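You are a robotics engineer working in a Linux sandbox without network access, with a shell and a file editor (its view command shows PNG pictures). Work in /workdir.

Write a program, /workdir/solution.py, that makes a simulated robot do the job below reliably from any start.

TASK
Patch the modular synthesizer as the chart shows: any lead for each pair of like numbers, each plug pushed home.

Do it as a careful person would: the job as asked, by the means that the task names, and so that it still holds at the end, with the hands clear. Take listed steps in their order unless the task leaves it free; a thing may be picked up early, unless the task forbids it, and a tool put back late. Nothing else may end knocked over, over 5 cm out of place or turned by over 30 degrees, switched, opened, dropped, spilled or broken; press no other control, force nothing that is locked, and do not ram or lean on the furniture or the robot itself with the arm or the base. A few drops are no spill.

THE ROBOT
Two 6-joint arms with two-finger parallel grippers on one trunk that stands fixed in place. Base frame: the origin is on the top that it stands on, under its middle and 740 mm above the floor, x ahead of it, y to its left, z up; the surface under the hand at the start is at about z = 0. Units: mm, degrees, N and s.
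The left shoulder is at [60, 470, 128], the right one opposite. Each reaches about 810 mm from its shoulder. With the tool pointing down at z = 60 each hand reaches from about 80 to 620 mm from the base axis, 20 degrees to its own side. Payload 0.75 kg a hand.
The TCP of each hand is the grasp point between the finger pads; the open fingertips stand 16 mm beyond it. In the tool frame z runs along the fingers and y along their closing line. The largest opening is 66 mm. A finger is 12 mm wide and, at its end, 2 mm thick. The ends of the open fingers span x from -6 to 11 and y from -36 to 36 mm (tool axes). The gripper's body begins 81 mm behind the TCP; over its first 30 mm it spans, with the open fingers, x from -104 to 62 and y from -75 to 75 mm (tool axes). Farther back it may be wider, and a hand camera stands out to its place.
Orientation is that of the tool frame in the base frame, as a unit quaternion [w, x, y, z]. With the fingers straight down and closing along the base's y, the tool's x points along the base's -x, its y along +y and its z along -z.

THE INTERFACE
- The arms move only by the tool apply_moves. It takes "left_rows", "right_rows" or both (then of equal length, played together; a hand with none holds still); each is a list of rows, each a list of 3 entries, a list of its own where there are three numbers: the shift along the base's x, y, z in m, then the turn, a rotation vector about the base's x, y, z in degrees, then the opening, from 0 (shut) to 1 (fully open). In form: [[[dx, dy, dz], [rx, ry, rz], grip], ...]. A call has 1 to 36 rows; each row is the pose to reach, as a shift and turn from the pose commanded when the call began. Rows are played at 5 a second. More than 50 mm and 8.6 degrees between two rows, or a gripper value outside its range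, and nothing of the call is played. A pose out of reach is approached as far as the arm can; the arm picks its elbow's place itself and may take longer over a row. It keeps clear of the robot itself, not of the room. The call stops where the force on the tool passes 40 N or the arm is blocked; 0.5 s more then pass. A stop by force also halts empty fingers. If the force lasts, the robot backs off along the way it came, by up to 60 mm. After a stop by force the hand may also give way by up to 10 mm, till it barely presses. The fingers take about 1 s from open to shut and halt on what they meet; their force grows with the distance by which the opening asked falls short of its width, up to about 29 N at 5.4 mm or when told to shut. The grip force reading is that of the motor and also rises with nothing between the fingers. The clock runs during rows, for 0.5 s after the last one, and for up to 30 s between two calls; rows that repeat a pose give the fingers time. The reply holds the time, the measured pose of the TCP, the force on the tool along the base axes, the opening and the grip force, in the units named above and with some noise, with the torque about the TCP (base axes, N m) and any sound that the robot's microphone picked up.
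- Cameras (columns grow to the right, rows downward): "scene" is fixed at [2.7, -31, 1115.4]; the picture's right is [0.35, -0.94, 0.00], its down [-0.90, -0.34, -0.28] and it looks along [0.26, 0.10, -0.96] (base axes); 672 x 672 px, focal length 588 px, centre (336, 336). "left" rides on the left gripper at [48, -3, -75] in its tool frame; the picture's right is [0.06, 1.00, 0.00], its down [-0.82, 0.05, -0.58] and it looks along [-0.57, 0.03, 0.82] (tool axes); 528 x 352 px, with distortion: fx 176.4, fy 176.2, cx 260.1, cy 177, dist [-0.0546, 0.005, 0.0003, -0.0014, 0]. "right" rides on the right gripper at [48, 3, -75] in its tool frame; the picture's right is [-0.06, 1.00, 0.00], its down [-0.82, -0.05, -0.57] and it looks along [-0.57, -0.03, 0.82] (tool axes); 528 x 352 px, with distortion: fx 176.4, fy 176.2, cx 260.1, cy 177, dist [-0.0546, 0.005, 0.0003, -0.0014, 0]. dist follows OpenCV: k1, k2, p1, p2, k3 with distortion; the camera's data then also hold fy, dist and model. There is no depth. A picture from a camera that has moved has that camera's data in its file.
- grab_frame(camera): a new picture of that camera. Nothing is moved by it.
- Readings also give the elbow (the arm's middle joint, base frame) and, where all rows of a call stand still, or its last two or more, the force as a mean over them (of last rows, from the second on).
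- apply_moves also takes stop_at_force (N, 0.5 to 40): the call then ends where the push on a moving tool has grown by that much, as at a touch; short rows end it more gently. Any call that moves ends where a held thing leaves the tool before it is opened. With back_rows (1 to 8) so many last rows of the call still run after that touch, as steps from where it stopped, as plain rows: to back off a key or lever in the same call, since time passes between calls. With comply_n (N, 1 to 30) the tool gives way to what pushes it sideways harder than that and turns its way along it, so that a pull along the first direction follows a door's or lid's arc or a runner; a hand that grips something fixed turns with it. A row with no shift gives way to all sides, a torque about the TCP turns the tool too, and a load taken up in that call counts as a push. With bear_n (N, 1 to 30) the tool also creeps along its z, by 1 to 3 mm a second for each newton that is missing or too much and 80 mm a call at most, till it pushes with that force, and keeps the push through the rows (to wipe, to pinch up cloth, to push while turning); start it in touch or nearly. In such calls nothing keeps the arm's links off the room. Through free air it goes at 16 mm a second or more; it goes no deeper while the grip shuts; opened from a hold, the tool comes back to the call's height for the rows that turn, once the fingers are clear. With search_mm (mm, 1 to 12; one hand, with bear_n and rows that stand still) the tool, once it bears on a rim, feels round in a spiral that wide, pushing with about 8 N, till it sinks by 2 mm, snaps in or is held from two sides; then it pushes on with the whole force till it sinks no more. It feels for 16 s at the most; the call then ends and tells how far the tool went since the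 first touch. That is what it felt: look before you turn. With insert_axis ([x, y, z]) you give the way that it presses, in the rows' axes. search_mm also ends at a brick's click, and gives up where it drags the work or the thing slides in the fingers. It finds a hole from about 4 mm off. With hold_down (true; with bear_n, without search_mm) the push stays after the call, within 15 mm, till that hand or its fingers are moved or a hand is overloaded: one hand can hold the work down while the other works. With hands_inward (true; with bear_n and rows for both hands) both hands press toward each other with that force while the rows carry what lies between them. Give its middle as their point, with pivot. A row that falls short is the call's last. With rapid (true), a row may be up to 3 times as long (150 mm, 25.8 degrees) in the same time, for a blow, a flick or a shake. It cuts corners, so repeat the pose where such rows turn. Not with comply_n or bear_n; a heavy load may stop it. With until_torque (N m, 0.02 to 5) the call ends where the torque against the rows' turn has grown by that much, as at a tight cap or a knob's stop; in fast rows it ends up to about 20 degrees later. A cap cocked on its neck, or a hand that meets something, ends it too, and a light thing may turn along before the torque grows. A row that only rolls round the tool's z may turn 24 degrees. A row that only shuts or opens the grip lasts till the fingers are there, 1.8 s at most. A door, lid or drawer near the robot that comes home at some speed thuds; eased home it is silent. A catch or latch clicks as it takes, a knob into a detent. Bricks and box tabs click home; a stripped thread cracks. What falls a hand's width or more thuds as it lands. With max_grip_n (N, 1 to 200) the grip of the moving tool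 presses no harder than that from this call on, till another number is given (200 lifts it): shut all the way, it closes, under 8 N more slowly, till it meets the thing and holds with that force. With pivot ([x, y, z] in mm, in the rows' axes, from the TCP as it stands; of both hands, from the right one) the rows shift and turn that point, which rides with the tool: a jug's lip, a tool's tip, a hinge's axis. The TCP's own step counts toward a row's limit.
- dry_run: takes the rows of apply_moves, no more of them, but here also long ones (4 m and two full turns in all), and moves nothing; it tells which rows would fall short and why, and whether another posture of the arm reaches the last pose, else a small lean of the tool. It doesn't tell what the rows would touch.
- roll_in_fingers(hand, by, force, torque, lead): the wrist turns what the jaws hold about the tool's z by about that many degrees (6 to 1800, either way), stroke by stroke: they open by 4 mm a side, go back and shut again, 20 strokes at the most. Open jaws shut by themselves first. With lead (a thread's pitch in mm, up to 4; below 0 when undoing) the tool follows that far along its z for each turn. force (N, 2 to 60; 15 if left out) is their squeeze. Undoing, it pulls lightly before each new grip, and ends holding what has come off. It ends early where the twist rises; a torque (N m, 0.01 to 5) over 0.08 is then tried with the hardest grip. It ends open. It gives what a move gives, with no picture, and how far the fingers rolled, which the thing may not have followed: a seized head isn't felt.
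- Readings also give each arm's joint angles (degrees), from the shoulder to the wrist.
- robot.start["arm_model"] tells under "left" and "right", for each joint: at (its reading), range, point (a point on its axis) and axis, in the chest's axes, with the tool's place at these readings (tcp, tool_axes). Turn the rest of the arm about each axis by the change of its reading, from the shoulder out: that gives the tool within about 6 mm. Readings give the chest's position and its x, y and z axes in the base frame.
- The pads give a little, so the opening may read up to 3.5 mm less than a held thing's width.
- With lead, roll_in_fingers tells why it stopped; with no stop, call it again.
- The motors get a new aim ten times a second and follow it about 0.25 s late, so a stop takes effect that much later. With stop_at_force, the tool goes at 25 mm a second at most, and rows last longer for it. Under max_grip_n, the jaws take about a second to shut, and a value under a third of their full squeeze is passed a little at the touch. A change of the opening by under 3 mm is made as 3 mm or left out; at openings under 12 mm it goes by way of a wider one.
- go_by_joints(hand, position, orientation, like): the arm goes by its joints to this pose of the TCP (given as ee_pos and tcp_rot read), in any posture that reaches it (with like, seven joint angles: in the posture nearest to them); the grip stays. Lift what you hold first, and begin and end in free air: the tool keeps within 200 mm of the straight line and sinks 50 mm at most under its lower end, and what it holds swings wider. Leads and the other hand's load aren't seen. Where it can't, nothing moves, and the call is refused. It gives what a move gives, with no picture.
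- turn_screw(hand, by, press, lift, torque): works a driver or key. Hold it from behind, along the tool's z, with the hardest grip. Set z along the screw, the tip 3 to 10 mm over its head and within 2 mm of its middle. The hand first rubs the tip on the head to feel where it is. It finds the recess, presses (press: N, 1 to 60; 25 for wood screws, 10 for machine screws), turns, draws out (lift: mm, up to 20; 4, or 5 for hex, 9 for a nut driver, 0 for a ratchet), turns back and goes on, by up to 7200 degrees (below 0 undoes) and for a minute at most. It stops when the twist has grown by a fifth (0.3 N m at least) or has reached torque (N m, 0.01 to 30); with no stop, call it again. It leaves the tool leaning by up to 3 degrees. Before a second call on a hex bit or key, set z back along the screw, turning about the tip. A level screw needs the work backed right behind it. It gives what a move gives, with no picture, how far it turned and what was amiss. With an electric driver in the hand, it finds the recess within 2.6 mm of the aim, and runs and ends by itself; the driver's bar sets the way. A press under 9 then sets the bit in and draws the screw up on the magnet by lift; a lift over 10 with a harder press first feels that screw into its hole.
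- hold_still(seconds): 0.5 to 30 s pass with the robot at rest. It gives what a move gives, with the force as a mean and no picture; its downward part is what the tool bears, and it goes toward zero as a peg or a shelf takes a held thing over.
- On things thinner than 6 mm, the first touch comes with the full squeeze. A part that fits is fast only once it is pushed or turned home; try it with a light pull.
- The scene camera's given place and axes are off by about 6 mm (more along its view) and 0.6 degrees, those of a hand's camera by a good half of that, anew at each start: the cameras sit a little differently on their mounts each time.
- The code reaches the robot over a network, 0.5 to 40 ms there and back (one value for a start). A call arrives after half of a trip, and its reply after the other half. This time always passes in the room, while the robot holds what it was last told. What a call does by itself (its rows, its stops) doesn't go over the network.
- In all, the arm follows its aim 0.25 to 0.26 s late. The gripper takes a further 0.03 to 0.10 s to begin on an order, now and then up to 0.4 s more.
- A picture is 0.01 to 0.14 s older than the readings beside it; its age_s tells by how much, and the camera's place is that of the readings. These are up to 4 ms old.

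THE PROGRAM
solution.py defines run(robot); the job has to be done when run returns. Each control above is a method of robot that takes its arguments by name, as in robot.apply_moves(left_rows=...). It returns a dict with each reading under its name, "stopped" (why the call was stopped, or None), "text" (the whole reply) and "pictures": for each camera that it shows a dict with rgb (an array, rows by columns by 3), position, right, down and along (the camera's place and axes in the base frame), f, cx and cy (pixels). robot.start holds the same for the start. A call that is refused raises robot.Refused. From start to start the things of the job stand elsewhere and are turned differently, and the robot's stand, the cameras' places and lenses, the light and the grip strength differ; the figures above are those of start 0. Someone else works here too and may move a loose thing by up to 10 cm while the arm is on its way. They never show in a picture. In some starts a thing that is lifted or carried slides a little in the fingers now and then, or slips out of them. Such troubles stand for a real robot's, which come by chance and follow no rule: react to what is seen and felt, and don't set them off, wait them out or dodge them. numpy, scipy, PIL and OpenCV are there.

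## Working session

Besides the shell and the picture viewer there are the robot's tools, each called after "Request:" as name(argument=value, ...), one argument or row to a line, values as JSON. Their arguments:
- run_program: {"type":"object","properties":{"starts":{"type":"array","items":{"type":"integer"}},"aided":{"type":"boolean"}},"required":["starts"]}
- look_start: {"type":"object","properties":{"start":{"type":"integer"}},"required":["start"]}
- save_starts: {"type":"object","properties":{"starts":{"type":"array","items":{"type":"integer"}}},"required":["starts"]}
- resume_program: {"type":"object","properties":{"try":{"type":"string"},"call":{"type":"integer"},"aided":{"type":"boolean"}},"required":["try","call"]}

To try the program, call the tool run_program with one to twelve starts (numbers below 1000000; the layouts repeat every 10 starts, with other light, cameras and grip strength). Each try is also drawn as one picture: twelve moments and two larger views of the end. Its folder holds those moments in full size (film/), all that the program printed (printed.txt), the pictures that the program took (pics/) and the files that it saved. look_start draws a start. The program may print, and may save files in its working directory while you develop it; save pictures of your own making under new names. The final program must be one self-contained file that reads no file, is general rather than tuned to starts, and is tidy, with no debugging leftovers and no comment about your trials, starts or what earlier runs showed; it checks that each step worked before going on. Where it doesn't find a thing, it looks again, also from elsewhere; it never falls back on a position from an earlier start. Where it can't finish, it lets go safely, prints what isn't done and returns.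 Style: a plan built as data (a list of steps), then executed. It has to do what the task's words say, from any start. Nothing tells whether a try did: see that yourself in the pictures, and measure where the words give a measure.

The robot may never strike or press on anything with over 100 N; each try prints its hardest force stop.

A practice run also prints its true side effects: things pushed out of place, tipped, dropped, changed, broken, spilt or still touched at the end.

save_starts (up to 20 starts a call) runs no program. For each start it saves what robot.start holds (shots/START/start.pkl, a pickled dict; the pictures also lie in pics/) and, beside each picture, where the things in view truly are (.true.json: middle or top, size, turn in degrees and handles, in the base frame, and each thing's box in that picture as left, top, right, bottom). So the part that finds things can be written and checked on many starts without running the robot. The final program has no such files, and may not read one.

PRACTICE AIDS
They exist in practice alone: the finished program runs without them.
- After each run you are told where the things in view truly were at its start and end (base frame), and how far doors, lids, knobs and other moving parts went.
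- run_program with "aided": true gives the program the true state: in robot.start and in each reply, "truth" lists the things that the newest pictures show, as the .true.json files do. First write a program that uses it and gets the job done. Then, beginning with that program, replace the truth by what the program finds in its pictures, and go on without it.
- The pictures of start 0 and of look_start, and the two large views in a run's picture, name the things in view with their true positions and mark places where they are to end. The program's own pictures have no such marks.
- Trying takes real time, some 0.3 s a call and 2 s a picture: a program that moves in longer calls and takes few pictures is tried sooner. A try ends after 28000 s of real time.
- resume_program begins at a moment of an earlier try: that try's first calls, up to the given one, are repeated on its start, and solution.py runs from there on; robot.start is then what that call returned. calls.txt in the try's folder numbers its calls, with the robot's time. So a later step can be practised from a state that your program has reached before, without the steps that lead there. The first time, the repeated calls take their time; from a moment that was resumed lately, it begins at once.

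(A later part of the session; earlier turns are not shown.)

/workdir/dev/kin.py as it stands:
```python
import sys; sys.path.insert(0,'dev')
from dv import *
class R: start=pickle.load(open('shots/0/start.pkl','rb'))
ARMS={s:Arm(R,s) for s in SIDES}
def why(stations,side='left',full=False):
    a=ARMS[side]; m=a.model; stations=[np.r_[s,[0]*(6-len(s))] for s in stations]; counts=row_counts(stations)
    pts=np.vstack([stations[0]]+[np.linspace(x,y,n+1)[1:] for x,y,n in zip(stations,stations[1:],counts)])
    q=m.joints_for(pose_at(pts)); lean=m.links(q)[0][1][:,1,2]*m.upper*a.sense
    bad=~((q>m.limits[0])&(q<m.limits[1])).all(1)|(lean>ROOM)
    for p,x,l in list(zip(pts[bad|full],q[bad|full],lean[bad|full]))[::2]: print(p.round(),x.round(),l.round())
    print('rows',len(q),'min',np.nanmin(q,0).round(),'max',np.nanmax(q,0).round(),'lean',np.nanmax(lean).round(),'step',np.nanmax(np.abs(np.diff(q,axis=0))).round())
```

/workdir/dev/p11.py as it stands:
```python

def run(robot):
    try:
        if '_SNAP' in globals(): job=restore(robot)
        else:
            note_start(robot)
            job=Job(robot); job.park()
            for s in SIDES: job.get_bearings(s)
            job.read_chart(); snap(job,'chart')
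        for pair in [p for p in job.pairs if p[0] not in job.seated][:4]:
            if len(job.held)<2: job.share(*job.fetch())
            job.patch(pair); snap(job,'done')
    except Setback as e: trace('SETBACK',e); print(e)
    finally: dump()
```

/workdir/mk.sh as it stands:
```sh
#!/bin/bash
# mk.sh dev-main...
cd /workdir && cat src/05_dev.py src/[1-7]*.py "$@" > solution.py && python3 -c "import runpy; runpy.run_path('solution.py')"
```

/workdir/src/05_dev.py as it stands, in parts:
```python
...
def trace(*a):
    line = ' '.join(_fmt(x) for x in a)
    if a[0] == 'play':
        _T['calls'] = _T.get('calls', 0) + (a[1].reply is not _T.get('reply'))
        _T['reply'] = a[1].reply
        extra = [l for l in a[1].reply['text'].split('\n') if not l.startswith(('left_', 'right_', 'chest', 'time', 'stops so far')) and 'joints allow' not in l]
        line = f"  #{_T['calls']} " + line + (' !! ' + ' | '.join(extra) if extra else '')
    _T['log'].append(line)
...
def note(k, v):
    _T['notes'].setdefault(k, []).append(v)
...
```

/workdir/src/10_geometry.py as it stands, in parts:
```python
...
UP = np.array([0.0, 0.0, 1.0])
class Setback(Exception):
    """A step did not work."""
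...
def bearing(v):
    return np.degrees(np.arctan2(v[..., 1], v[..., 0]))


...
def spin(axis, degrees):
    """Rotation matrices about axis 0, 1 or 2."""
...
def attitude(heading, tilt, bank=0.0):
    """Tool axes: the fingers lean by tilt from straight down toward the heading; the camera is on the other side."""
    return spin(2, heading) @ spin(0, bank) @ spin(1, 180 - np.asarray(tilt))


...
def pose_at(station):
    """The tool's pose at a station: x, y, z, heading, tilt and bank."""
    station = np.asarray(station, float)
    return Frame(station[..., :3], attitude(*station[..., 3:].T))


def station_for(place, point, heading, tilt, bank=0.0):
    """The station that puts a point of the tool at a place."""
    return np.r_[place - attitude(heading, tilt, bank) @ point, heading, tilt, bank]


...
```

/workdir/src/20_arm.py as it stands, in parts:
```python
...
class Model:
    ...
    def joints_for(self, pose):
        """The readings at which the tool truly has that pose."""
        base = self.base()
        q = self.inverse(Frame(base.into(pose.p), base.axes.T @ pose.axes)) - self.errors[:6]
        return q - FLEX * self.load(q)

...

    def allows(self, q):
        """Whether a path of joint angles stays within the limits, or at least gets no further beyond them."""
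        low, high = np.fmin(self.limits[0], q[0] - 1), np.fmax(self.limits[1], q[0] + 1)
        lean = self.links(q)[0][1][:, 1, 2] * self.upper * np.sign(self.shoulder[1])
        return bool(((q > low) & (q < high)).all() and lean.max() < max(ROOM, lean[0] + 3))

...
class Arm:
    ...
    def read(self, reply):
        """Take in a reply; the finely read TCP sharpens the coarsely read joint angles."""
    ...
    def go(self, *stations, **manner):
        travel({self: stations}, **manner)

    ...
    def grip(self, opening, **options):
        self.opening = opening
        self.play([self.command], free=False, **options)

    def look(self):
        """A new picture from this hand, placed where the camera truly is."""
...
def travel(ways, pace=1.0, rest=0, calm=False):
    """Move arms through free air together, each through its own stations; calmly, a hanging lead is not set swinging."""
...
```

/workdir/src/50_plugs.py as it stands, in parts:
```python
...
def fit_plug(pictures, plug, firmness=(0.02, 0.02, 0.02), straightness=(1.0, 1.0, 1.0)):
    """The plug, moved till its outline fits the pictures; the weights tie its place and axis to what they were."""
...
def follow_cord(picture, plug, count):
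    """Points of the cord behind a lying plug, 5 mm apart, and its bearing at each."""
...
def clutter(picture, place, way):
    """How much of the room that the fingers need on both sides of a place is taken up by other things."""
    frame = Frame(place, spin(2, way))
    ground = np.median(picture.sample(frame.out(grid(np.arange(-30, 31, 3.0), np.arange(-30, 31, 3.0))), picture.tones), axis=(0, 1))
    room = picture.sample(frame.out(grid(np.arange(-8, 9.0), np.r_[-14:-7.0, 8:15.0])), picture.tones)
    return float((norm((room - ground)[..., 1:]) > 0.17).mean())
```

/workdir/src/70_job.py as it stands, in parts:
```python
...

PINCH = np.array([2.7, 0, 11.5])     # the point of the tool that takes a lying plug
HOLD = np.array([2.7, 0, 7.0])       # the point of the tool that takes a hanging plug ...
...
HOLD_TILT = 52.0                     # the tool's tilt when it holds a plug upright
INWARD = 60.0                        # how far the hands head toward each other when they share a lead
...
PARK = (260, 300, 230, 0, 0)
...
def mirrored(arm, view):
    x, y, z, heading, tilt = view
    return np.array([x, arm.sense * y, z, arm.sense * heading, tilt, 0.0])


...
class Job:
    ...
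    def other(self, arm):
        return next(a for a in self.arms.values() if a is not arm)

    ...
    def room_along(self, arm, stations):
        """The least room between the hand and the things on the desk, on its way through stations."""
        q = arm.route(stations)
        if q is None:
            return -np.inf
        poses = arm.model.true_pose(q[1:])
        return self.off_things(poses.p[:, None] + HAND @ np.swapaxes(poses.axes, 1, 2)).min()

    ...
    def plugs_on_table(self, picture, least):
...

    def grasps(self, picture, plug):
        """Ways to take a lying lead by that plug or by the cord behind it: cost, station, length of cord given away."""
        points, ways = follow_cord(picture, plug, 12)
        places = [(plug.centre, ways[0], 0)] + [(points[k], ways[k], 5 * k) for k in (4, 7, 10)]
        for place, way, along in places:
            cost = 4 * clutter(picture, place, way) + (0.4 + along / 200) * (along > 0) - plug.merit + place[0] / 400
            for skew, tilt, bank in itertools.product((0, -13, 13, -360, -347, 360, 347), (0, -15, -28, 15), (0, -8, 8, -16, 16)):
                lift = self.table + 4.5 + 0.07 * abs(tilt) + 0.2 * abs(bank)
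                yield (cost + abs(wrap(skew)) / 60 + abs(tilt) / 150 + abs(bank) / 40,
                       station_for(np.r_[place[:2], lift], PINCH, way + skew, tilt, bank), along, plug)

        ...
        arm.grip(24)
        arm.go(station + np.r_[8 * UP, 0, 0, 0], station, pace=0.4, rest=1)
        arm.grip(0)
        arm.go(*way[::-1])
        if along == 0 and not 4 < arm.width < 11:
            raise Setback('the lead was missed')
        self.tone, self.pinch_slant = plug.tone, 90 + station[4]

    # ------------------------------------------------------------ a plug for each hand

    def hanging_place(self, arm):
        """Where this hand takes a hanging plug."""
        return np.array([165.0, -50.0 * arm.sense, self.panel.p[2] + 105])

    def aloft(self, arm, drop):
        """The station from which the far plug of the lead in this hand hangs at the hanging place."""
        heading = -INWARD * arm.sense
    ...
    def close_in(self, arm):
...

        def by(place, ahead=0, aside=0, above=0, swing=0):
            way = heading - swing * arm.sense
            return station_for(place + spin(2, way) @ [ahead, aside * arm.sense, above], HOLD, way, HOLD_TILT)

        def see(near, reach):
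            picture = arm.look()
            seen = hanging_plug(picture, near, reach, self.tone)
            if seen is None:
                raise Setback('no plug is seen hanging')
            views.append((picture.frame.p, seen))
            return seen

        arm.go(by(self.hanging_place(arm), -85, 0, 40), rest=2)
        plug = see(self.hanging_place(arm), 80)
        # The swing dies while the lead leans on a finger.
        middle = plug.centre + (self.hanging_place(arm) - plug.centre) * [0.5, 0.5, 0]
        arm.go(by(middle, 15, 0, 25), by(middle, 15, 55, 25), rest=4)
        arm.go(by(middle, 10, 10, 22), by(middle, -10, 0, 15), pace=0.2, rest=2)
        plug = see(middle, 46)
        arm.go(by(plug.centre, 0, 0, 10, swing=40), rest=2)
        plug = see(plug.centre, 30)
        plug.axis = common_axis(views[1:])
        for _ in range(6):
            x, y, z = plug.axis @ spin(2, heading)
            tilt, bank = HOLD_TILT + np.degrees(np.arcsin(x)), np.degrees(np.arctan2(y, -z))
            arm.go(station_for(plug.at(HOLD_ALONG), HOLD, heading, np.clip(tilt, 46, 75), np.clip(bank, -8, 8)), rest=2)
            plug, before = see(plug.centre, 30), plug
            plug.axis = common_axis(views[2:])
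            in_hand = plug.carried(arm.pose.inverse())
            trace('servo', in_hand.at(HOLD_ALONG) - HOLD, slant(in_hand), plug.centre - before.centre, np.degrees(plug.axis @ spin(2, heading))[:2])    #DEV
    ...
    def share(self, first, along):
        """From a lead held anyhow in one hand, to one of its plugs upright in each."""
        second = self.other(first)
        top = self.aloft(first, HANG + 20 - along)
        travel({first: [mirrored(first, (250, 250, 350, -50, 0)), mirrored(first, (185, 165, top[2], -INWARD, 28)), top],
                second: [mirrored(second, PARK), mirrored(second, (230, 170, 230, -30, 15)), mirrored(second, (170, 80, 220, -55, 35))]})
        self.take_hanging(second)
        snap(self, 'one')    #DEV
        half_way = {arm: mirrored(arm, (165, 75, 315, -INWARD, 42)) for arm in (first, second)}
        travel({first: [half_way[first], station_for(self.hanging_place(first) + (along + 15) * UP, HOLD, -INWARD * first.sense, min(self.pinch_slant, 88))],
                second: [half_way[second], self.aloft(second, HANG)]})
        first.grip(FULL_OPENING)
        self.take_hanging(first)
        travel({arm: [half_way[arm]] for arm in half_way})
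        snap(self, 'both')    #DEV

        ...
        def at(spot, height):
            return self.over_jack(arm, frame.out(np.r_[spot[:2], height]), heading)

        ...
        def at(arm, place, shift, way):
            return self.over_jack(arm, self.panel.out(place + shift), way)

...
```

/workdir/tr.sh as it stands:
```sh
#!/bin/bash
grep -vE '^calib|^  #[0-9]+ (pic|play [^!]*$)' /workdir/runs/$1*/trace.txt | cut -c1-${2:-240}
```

```bash
cd /workdir && ./tr.sh 028 300; python3 dev/dv.py 028 h 6 0.8 0 2 4 6 8 10 1 3 5 7 9
```

```text
15 [([159.0, -81.0, 163.0], 4), ([139.0, -100.0, 456.0], 17)] [0.0, 3.92, 1.52] [-0.13, -3.88, -5.86]
30 [([159.0, -82.0, 164.0], 4), ([138.0, -99.0, 471.0], 17)] [-0.17, 3.9, 1.45] [0.11, -4.4, -6.8]
40 [([159.0, -82.0, 164.0], 4), ([138.0, -98.0, 478.0], 17)] [0.2, 3.9, 1.83] [-0.03, -4.49, -7.92]
no route right [[136.63, -96.66, 492.52, 60.29, 34.82, -0.21], [136.6, -99.19, 504.66, 60.0, 35.0, 0.0]]
SETBACK the right arm does not reachTraceback (most recent call last):
  File "/workdir/dev/dv.py", line 45, in <module>
    tile([zoom(P[i].rgb[crop][::-1,::-1],sc) for i in ids],cols,labels=[f'{i} {P[i].side[0]} {P[i].who}' for i in ids])
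               ~^^^
IndexError: list index out of range
```

View /workdir/v/m.png

```text
The path /workdir/v/m.png does not exist. Please provide a valid path.
```

```bash
cd /workdir && python3 - <<'E'
s=open('src/70_job.py').read()
a=s.index('    def grasps'); b=s.index('    # ------------------------------------------------------------ a plug for each hand')
s=s[:a]+'''    def stances(self, place, way):
        """Stations that set the fingertips on both sides of a cord which runs that way, each with its cost."""
        for skew, tilt, bank in itertools.product((0, -15, 15, -30, 30), (0, -15, -28, 15), (0, -8, 8)):
            yield abs(skew) / 60 + abs(tilt) / 150 + abs(bank) / 20, station_for(place, PINCH, way + skew, tilt, bank)

    def way_down(self, arm, station):
        """Stations from where the hand is, down to one near the table; None if there is no room or no reach."""
        here, station = arm.station(), arm.station(pose_at(station))
        over = station - np.r_[30 * attitude(*station[3:])[:, 2], 0, 0, 0]
        if self.room_along(arm, [over, over, station]) < 5 or not arm.model.admits(pose_at(station)):
            return None
        turned = np.r_[here[:3], station[3], 0, 0]
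        for way in ([over], [turned, np.r_[over[:2], 150, over[3:]], over], [turned, np.r_[here[:2], 80, over[3:]], over]):
            if self.room_along(arm, [here, *way, station]) > 5:
                return way + [station]
        return None

    def fetch(self):
        """Find a free lead and lift it by the cord, some way behind a plug."""
        for _ in range(len(self.views)):
            arm, view = self.views[0]
            travel({arm: [mirrored(arm, view)], self.other(arm): [mirrored(self.other(arm), PARK)]}, rest=2)
            plugs = self.plugs_on_table(arm.look(), 0.42)
            trace('plugs', *[np.r_[p.centre[:2], p.merit] for p in plugs])    #DEV
            for plug in sorted(plugs, key=lambda p: p.centre[0] / 300 - p.merit):
                if self.pick(arm, plug):
                    return arm, self.short_end
            self.views.append(self.views.pop(0))
        raise Setback('no free lead is to be seen')

    def pick(self, arm, plug):
        """Look at a plug from close by and take its cord. Tells whether that worked."""
        def first_way(options):
            ways = ((self.way_down(arm, option[1]), option) for option in sorted(options, key=lambda option: option[0]))
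            return next(((way, option) for way, option in ways if way), (None, None))

        back = [arm.station()]
        way, _ = first_way(self.stances(plug.at(-25) + 55 * UP, bearing(-plug.axis)))
        if way is None:
            return False
        arm.go(*way, rest=2)
        back += way
        picture = arm.look()
        plug = fit_plug([picture], plug, (0.02, 0.02, 10), (1, 1, 100))
        points, ways = follow_cord(picture, plug, 22)
        points[:, 2] = self.table + 2
        note('cord', (picture.n, points))    #DEV
        costs = {k: 4 * clutter(picture, points[k], ways[k]) + abs(k - 17) / 12 for k in range(4, len(points) - 1, 2)}
        way, option = first_way((costs[k] + cost, station, 5 * k) for k in costs for cost, station in self.stances(points[k] - 4.5 * UP, ways[k]))
        trace('pick', plug.merit, *(option or []))    #DEV
        if plug.merit < 0.3 or way is None:
            arm.go(*back[::-1])
            return False
        arm.opening = 20
        arm.go(*way[:-1], rest=3)
        arm.go(way[-1] + np.r_[10 * UP, 0, 0, 0], way[-1], pace=0.4, rest=1)
        trace('down', arm, arm.station()[:3] - way[-1][:3])    #DEV
        arm.grip(0)
        trace('shut', arm, arm.reply[arm.side + '_gripper_force'])    #DEV
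        arm.go(*(back + way[:-1])[::-1])
        arm.look()    #DEV
        trace('lifted', arm)    #DEV
        self.tone, self.short_end = plug.tone, option[2]
        return True

'''+s[b:]
s=s.replace("PINCH = np.array([2.7, 0, 11.5])     # the point of the tool that takes a lying plug","PINCH = np.array([2.7, 0, 16.0])     # the very end of the fingers, in the tool's frame")
s=s.replace("HANG + 20 - along)","HANG + 45 - along)")
s=s.replace("(along + 15) * UP, HOLD, -INWARD * first.sense, min(self.pinch_slant, 88))]","(along + 30) * UP, PINCH, -INWARD * first.sense, 65)]")
s=s.replace('''        def by(place, ahead=0, aside=0, above=0, swing=0):
            way = heading - swing * arm.sense
            return station_for(place + spin(2, way) @ [ahead, aside * arm.sense, above], HOLD, way, HOLD_TILT)
''','''        def by(place, ahead=0, aside=0, above=0, swing=0, tilt=HOLD_TILT):
            way = heading - swing * arm.sense
            return station_for(place + spin(2, way) @ [ahead, aside * arm.sense, above], HOLD, way, tilt)
''')
s=s.replace('''        arm.go(by(plug.centre, 0, 0, 10, swing=40), rest=2)
        plug = see(plug.centre, 30)
''','''        around = [by(plug.centre, -40, 0, 0, swing, 32) for swing in (0, 45)]
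        arm.go(*around, rest=2)
        plug = see(plug.centre, 30)
        arm.go(around[0])
''')
open('src/70_job.py','w').write(s)
s=open('src/20_arm.py').read()
s=s.replace('''    def allows(self, q):''','''    def admits(self, pose):
        q = self.joints_for(pose)
        return bool(((q > self.limits[0]) & (q < self.limits[1])).all())

    def allows(self, q):''')
open('src/20_arm.py','w').write(s)
s=open('src/50_plugs.py').read()
s=s.replace("np.r_[-14:-7.0, 8:15.0]","np.r_[-14:-4.0, 5:15.0]")
open('src/50_plugs.py','w').write(s)
E
python3 - <<'E'
import sys; sys.path.insert(0,'dev')
from kin import *
for c in ([165,-50,152],[145,-30,140],[190,-75,165],[190,-25,140]):
    by=lambda ahead,sw,t: station_for(c+spin(2,-60-sw)@[ahead,0,0],HOLD,-60-sw,t)
    why([by(-10,0,52),by(-40,0,32),by(-40,45,32)])
E
./mk.sh dev/p11.py
```

```text
rows 12 min [ 69.   8.  95. -57.  25. -47.] max [ 87.  11. 108.  24.  50.  71.] lean -40.0 step 14.0
rows 12 min [ 71.   4. 103. -64.  26. -48.] max [ 90.   7. 114.  24.  46.  81.] lean -22.0 step 15.0
rows 12 min [ 67.  12.  85. -47.  26. -47.] max [ 84.  16. 100.  23.  55.  59.] lean -63.0 step 12.0
rows 12 min [ 65.   5. 100. -61.  20. -55.] max [ 83.   9. 114.  27.  49.  74.] lean -26.0 step 18.0
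```

Request:
run_program(
  starts=[0,1,3],
  aided=true,
)

```text
start 0: the program ran to its end; ended at 103 s after 70 calls; force stops 0; side effects: none; picture: runs/029_start0/film.png
truly, at the start (base frame, mm): red patch lead middle [206.0, 391.0, 4.0]; red plug middle [173.0, 282.0, 5.0], turned 168.0 degrees; red plug middle [206.0, 285.0, 5.0], turned 167.0 degrees; orange patch lead middle [245.0, 397.0, 2.0]; orange plug middle [247.0, 290.0, 5.0], turned 39.0 degrees; orange plug middle [277.0, 289.0, 5.0], turned -178.0 degrees; yellow patch lead middle [315.0, 416.0, 2.0]; yellow plug middle [311.0, 306.0, 5.0], turned 21.0 degrees; yellow plug middle [343.0, 310.0, 5.0], turned 36.0 degrees; green patch lead middle [374.0, 411.0, 2.0]; green plug middle [371.0, 301.0, 5.0], turned 160.0 degrees; green plug middle [404.0, 305.0, 5.0], turned 172.0 degrees; blue patch lead middle [512.0, 447.0, 2.0]; blue plug middle [474.0, 344.0, 5.0], turned 74.0 degrees; blue plug middle [507.0, 337.0, 5.0], turned 14.0 degrees; purple patch lead middle [209.0, -331.0, 2.0]
truly, at the end (base frame, mm): red patch lead middle [206.0, 391.0, 4.0]; red plug middle [173.0, 282.0, 5.0], turned 168.0 degrees; red plug middle [206.0, 285.0, 5.0], turned 167.0 degrees; orange patch lead middle [245.0, 397.0, 2.0]; orange plug middle [247.0, 290.0, 5.0], turned 39.0 degrees; yellow patch lead middle [315.0, 416.0, 2.0]; yellow plug middle [343.0, 310.0, 5.0], turned 36.0 degrees; green patch lead middle [374.0, 411.0, 2.0]; green plug middle [371.0, 301.0, 5.0], turned 160.0 degrees; green plug middle [404.0, 305.0, 5.0], turned 172.0 degrees; blue patch lead middle [512.0, 447.0, 2.0]; blue plug middle [474.0, 344.0, 5.0], turned 74.0 degrees; blue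 plug middle [507.0, 337.0, 5.0], turned 14.0 degrees; purple patch lead middle [209.0, -331.0, 2.0]; purple plug middle [199.0, -221.0, 5.0], turned 6.0 degrees; purple plug middle [232.0, -223.0, 5.0], turned 25.0 degrees
the hanging plug was not caught

start 1: the program ran to its end; ended at 86 s after 60 calls; force stops 1, the hardest at 48 N; side effects: none; picture: runs/029_start1/film.png
truly, at the start (base frame, mm): red patch lead middle [284.0, 354.0, -1.0]; red plug middle [252.0, 249.0, 2.0], turned 145.0 degrees; red plug middle [285.0, 244.0, 2.0], turned 15.0 degrees; orange patch lead middle [352.0, 374.0, -1.0]; orange plug middle [327.0, 266.0, 2.0], turned 10.0 degrees; orange plug middle [360.0, 264.0, 2.0], turned 25.0 degrees; yellow patch lead middle [398.0, 331.0, -1.0]; yellow plug middle [390.0, 221.0, 2.0], turned 19.0 degrees; yellow plug middle [423.0, 223.0, 2.0], turned 34.0 degrees; green patch lead middle [485.0, 343.0, -1.0]; green plug middle [462.0, 235.0, 2.0], turned 155.0 degrees; green plug middle [495.0, 233.0, 2.0], turned 158.0 degrees; blue patch lead middle [601.0, 336.0, -1.0]; blue plug middle [573.0, 230.0, 2.0], turned 80.0 degrees; blue plug middle [605.0, 226.0, 2.0], turned 19.0 degrees; purple patch lead middle [261.0, -398.0, 0.0]
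truly, at the end (base frame, mm): red patch lead middle [284.0, 354.0, -1.0]; red plug middle [252.0, 249.0, 2.0], turned 145.0 degrees; red plug middle [285.0, 244.0, 2.0], turned 15.0 degrees; orange patch lead middle [352.0, 374.0, -1.0]; orange plug middle [327.0, 266.0, 2.0], turned 10.0 degrees; orange plug middle [360.0, 264.0, 2.0], turned 25.0 degrees; yellow patch lead middle [398.0, 331.0, -1.0]; yellow plug middle [390.0, 221.0, 2.0], turned 19.0 degrees; yellow plug middle [423.0, 223.0, 2.0], turned 34.0 degrees; green patch lead middle [485.0, 343.0, -1.0]; green plug middle [462.0, 235.0, 2.0], turned 155.0 degrees; green plug middle [495.0, 233.0, 2.0], turned 158.0 degrees; blue patch lead middle [601.0, 336.0, -1.0]; blue plug middle [573.0, 230.0, 2.0], turned 80.0 degrees; blue plug middle [605.0, 226.0, 2.0], turned 19.0 degrees; purple patch lead middle [261.0, -398.0, 0.0]
an arm was held up

start 3: the program ran to its end; ended at 85 s after 60 calls; force stops 1, the hardest at 41 N; side effects: none; picture: runs/029_start3/film.png
truly, at the start (base frame, mm): red patch lead middle [154.0, 302.0, -3.0]; red plug middle [82.0, 218.0, 0.0], turned 121.0 degrees; red plug middle [110.0, 200.0, 0.0], turned -9.0 degrees; orange patch lead middle [278.0, 376.0, -3.0]; orange plug middle [273.0, 266.0, 0.0], turned 21.0 degrees; orange plug middle [306.0, 269.0, 0.0], turned 35.0 degrees; yellow patch lead middle [373.0, 409.0, -3.0]; yellow plug middle [348.0, 301.0, 0.0], turned 11.0 degrees; yellow plug middle [381.0, 299.0, 0.0], turned 25.0 degrees; green patch lead middle [435.0, 364.0, -3.0]; green plug middle [422.0, 255.0, 0.0], turned 161.0 degrees; green plug middle [455.0, 256.0, 0.0], turned 163.0 degrees; blue patch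 lead middle [523.0, 398.0, -3.0]; blue plug middle [489.0, 293.0, 0.0], turned 77.0 degrees; blue plug middle [522.0, 288.0, 0.0], turned 17.0 degrees; purple patch lead middle [104.0, -288.0, -3.0]
truly, at the end (base frame, mm): red patch lead middle [154.0, 302.0, -3.0]; red plug middle [82.0, 218.0, 0.0], turned 121.0 degrees; red plug middle [110.0, 200.0, 0.0], turned -9.0 degrees; orange patch lead middle [278.0, 376.0, -3.0]; orange plug middle [273.0, 266.0, 0.0], turned 21.0 degrees; orange plug middle [306.0, 269.0, 0.0], turned 35.0 degrees; yellow patch lead middle [373.0, 409.0, -3.0]; yellow plug middle [348.0, 301.0, 0.0], turned 11.0 degrees; yellow plug middle [381.0, 299.0, 0.0], turned 25.0 degrees; green patch lead middle [435.0, 364.0, -3.0]; green plug middle [422.0, 255.0, 0.0], turned 161.0 degrees; green plug middle [455.0, 256.0, 0.0], turned 163.0 degrees; blue patch lead middle [523.0, 398.0, -3.0]; blue plug middle [489.0, 293.0, 0.0], turned 77.0 degrees; blue plug middle [522.0, 288.0, 0.0], turned 17.0 degrees; purple patch lead middle [104.0, -288.0, -3.0]
an arm was held up
```

```bash
cd /workdir; ./tr.sh 029_start0 170 | grep -v '^hanging' | head -70
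```

```text
glyphs 0.98 0.04
SNAP 52 chart
plugs [174.03, 286.2, 0.81] [207.88, 289.51, 0.81]
pick 0.76 0.18 [190.54, 386.23, 13.91, 87.89, 15.0, 0.0] 80
  #57 play left t=84.8 at [188.7, 370.5, 47.4, 86.8, 14.8, 0.1] F [2.3, -3.5, 0.1] w 19.6 [-2.13, -0.55, 1.6, -0.65, -1.23, -0.53] !! left hand out of reach, approached a
  #58 play left t=85.7 at [189.5, 381.3, 32.5, 87.5, 15.3, 0.4] F [0.1, -0.2, 2.0] w 19.6 [-1.28, 3.6, 2.87, -1.34, -5.92, 1.23] !! left hand out of reach, approached as 
down left t=85.7 at [189.5, 381.3, 32.5, 87.5, 15.3, 0.4] F [0.1, -0.2, 2.0] w 19.6 [-1.08, -4.93, 18.6]
shut left t=86.8 at [189.4, 381.4, 32.1, 87.5, 15.4, 0.5] F [-0.57, -0.57, 1.69] w 0.0 22.50
lifted left t=92.3 at [158.4, 221.1, 155.6, -10.2, -0.9, 0.2] F [-0.8, -0.5, -1.2] w 0.0
setback no plug is seen hanging
setback no plug is seen hanging
setback no plug is seen hanging
setback no plug is seen hanging
SETBACK the hanging plug was not caught
```

```bash
cd /workdir && ls && wc -l src/*.py dev/*.py && cat mk.sh res.sh tr.sh
```

```text
dev
mk.sh
pics
res.sh
runs
shots
solution.py
src
start0
tr.sh
v
    84 src/05_dev.py
   176 src/10_geometry.py
   237 src/20_arm.py
   142 src/30_panel.py
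    73 src/40_chart.py
   164 src/50_plugs.py
    34 src/60_room.py
   372 src/70_job.py
     3 dev/_res.py
     5 dev/cal0.py
    45 dev/dv.py
    27 dev/geo.py
    11 dev/kin.py
    19 dev/kin0.py
    46 dev/lib0.py
    16 dev/mkres.py
    19 dev/mock.py
    13 dev/mont.py
    21 dev/p1.py
    38 dev/p10.py
    14 dev/p11.py
    32 dev/p12.py
     8 dev/p13.py
    28 dev/p14.py
    36 dev/p15.py
    16 dev/p16.py
    17 dev/p17.py
    23 dev/p2.py
    27 dev/p3.py
    39 dev/p4.py
    19 dev/p5.py
    32 dev/p6.py
    28 dev/p7.py
    16 dev/p8.py
    25 dev/p9.py
     9 dev/res0.py
     7 dev/t1.py
    50 dev/t2.py
    18 dev/t20.py
    10 dev/t21.py
    11 dev/t22.py
    83 dev/t3.py
     9 dev/t4.py
    41 dev/t5.py
    15 dev/t6.py
    19 dev/t7.py
  2177 total
#!/bin/bash
# mk.sh dev-main...
cd /workdir && cat src/05_dev.py src/[1-7]*.py "$@" > solution.py && python3 -c "import runpy; runpy.run_path('solution.py')"
#!/bin/bash
# res.sh RUN CALL main.py : build a solution that resumes from a snapshot
cd /workdir && python3 - "$1" "$2" > dev/_res.py <<'P'
import pickle,sys,glob,numpy as np
run=glob.glob(f'runs/{sys.argv[1]}*')[0]
N=pickle.load(open(run+'/log.pkl','rb'))['notes']
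print('_START =',N['start'][0])
print('_SNAP =',[s for s in N['snap'] if s[0]==int(sys.argv[2])][-1])
print("note('start',_START)")
P
./mk.sh dev/_res.py $3
#!/bin/bash
grep -vE '^calib|^  #[0-9]+ (pic|play [^!]*$)' /workdir/runs/$1*/trace.txt | cut -c1-${2:-240}
```

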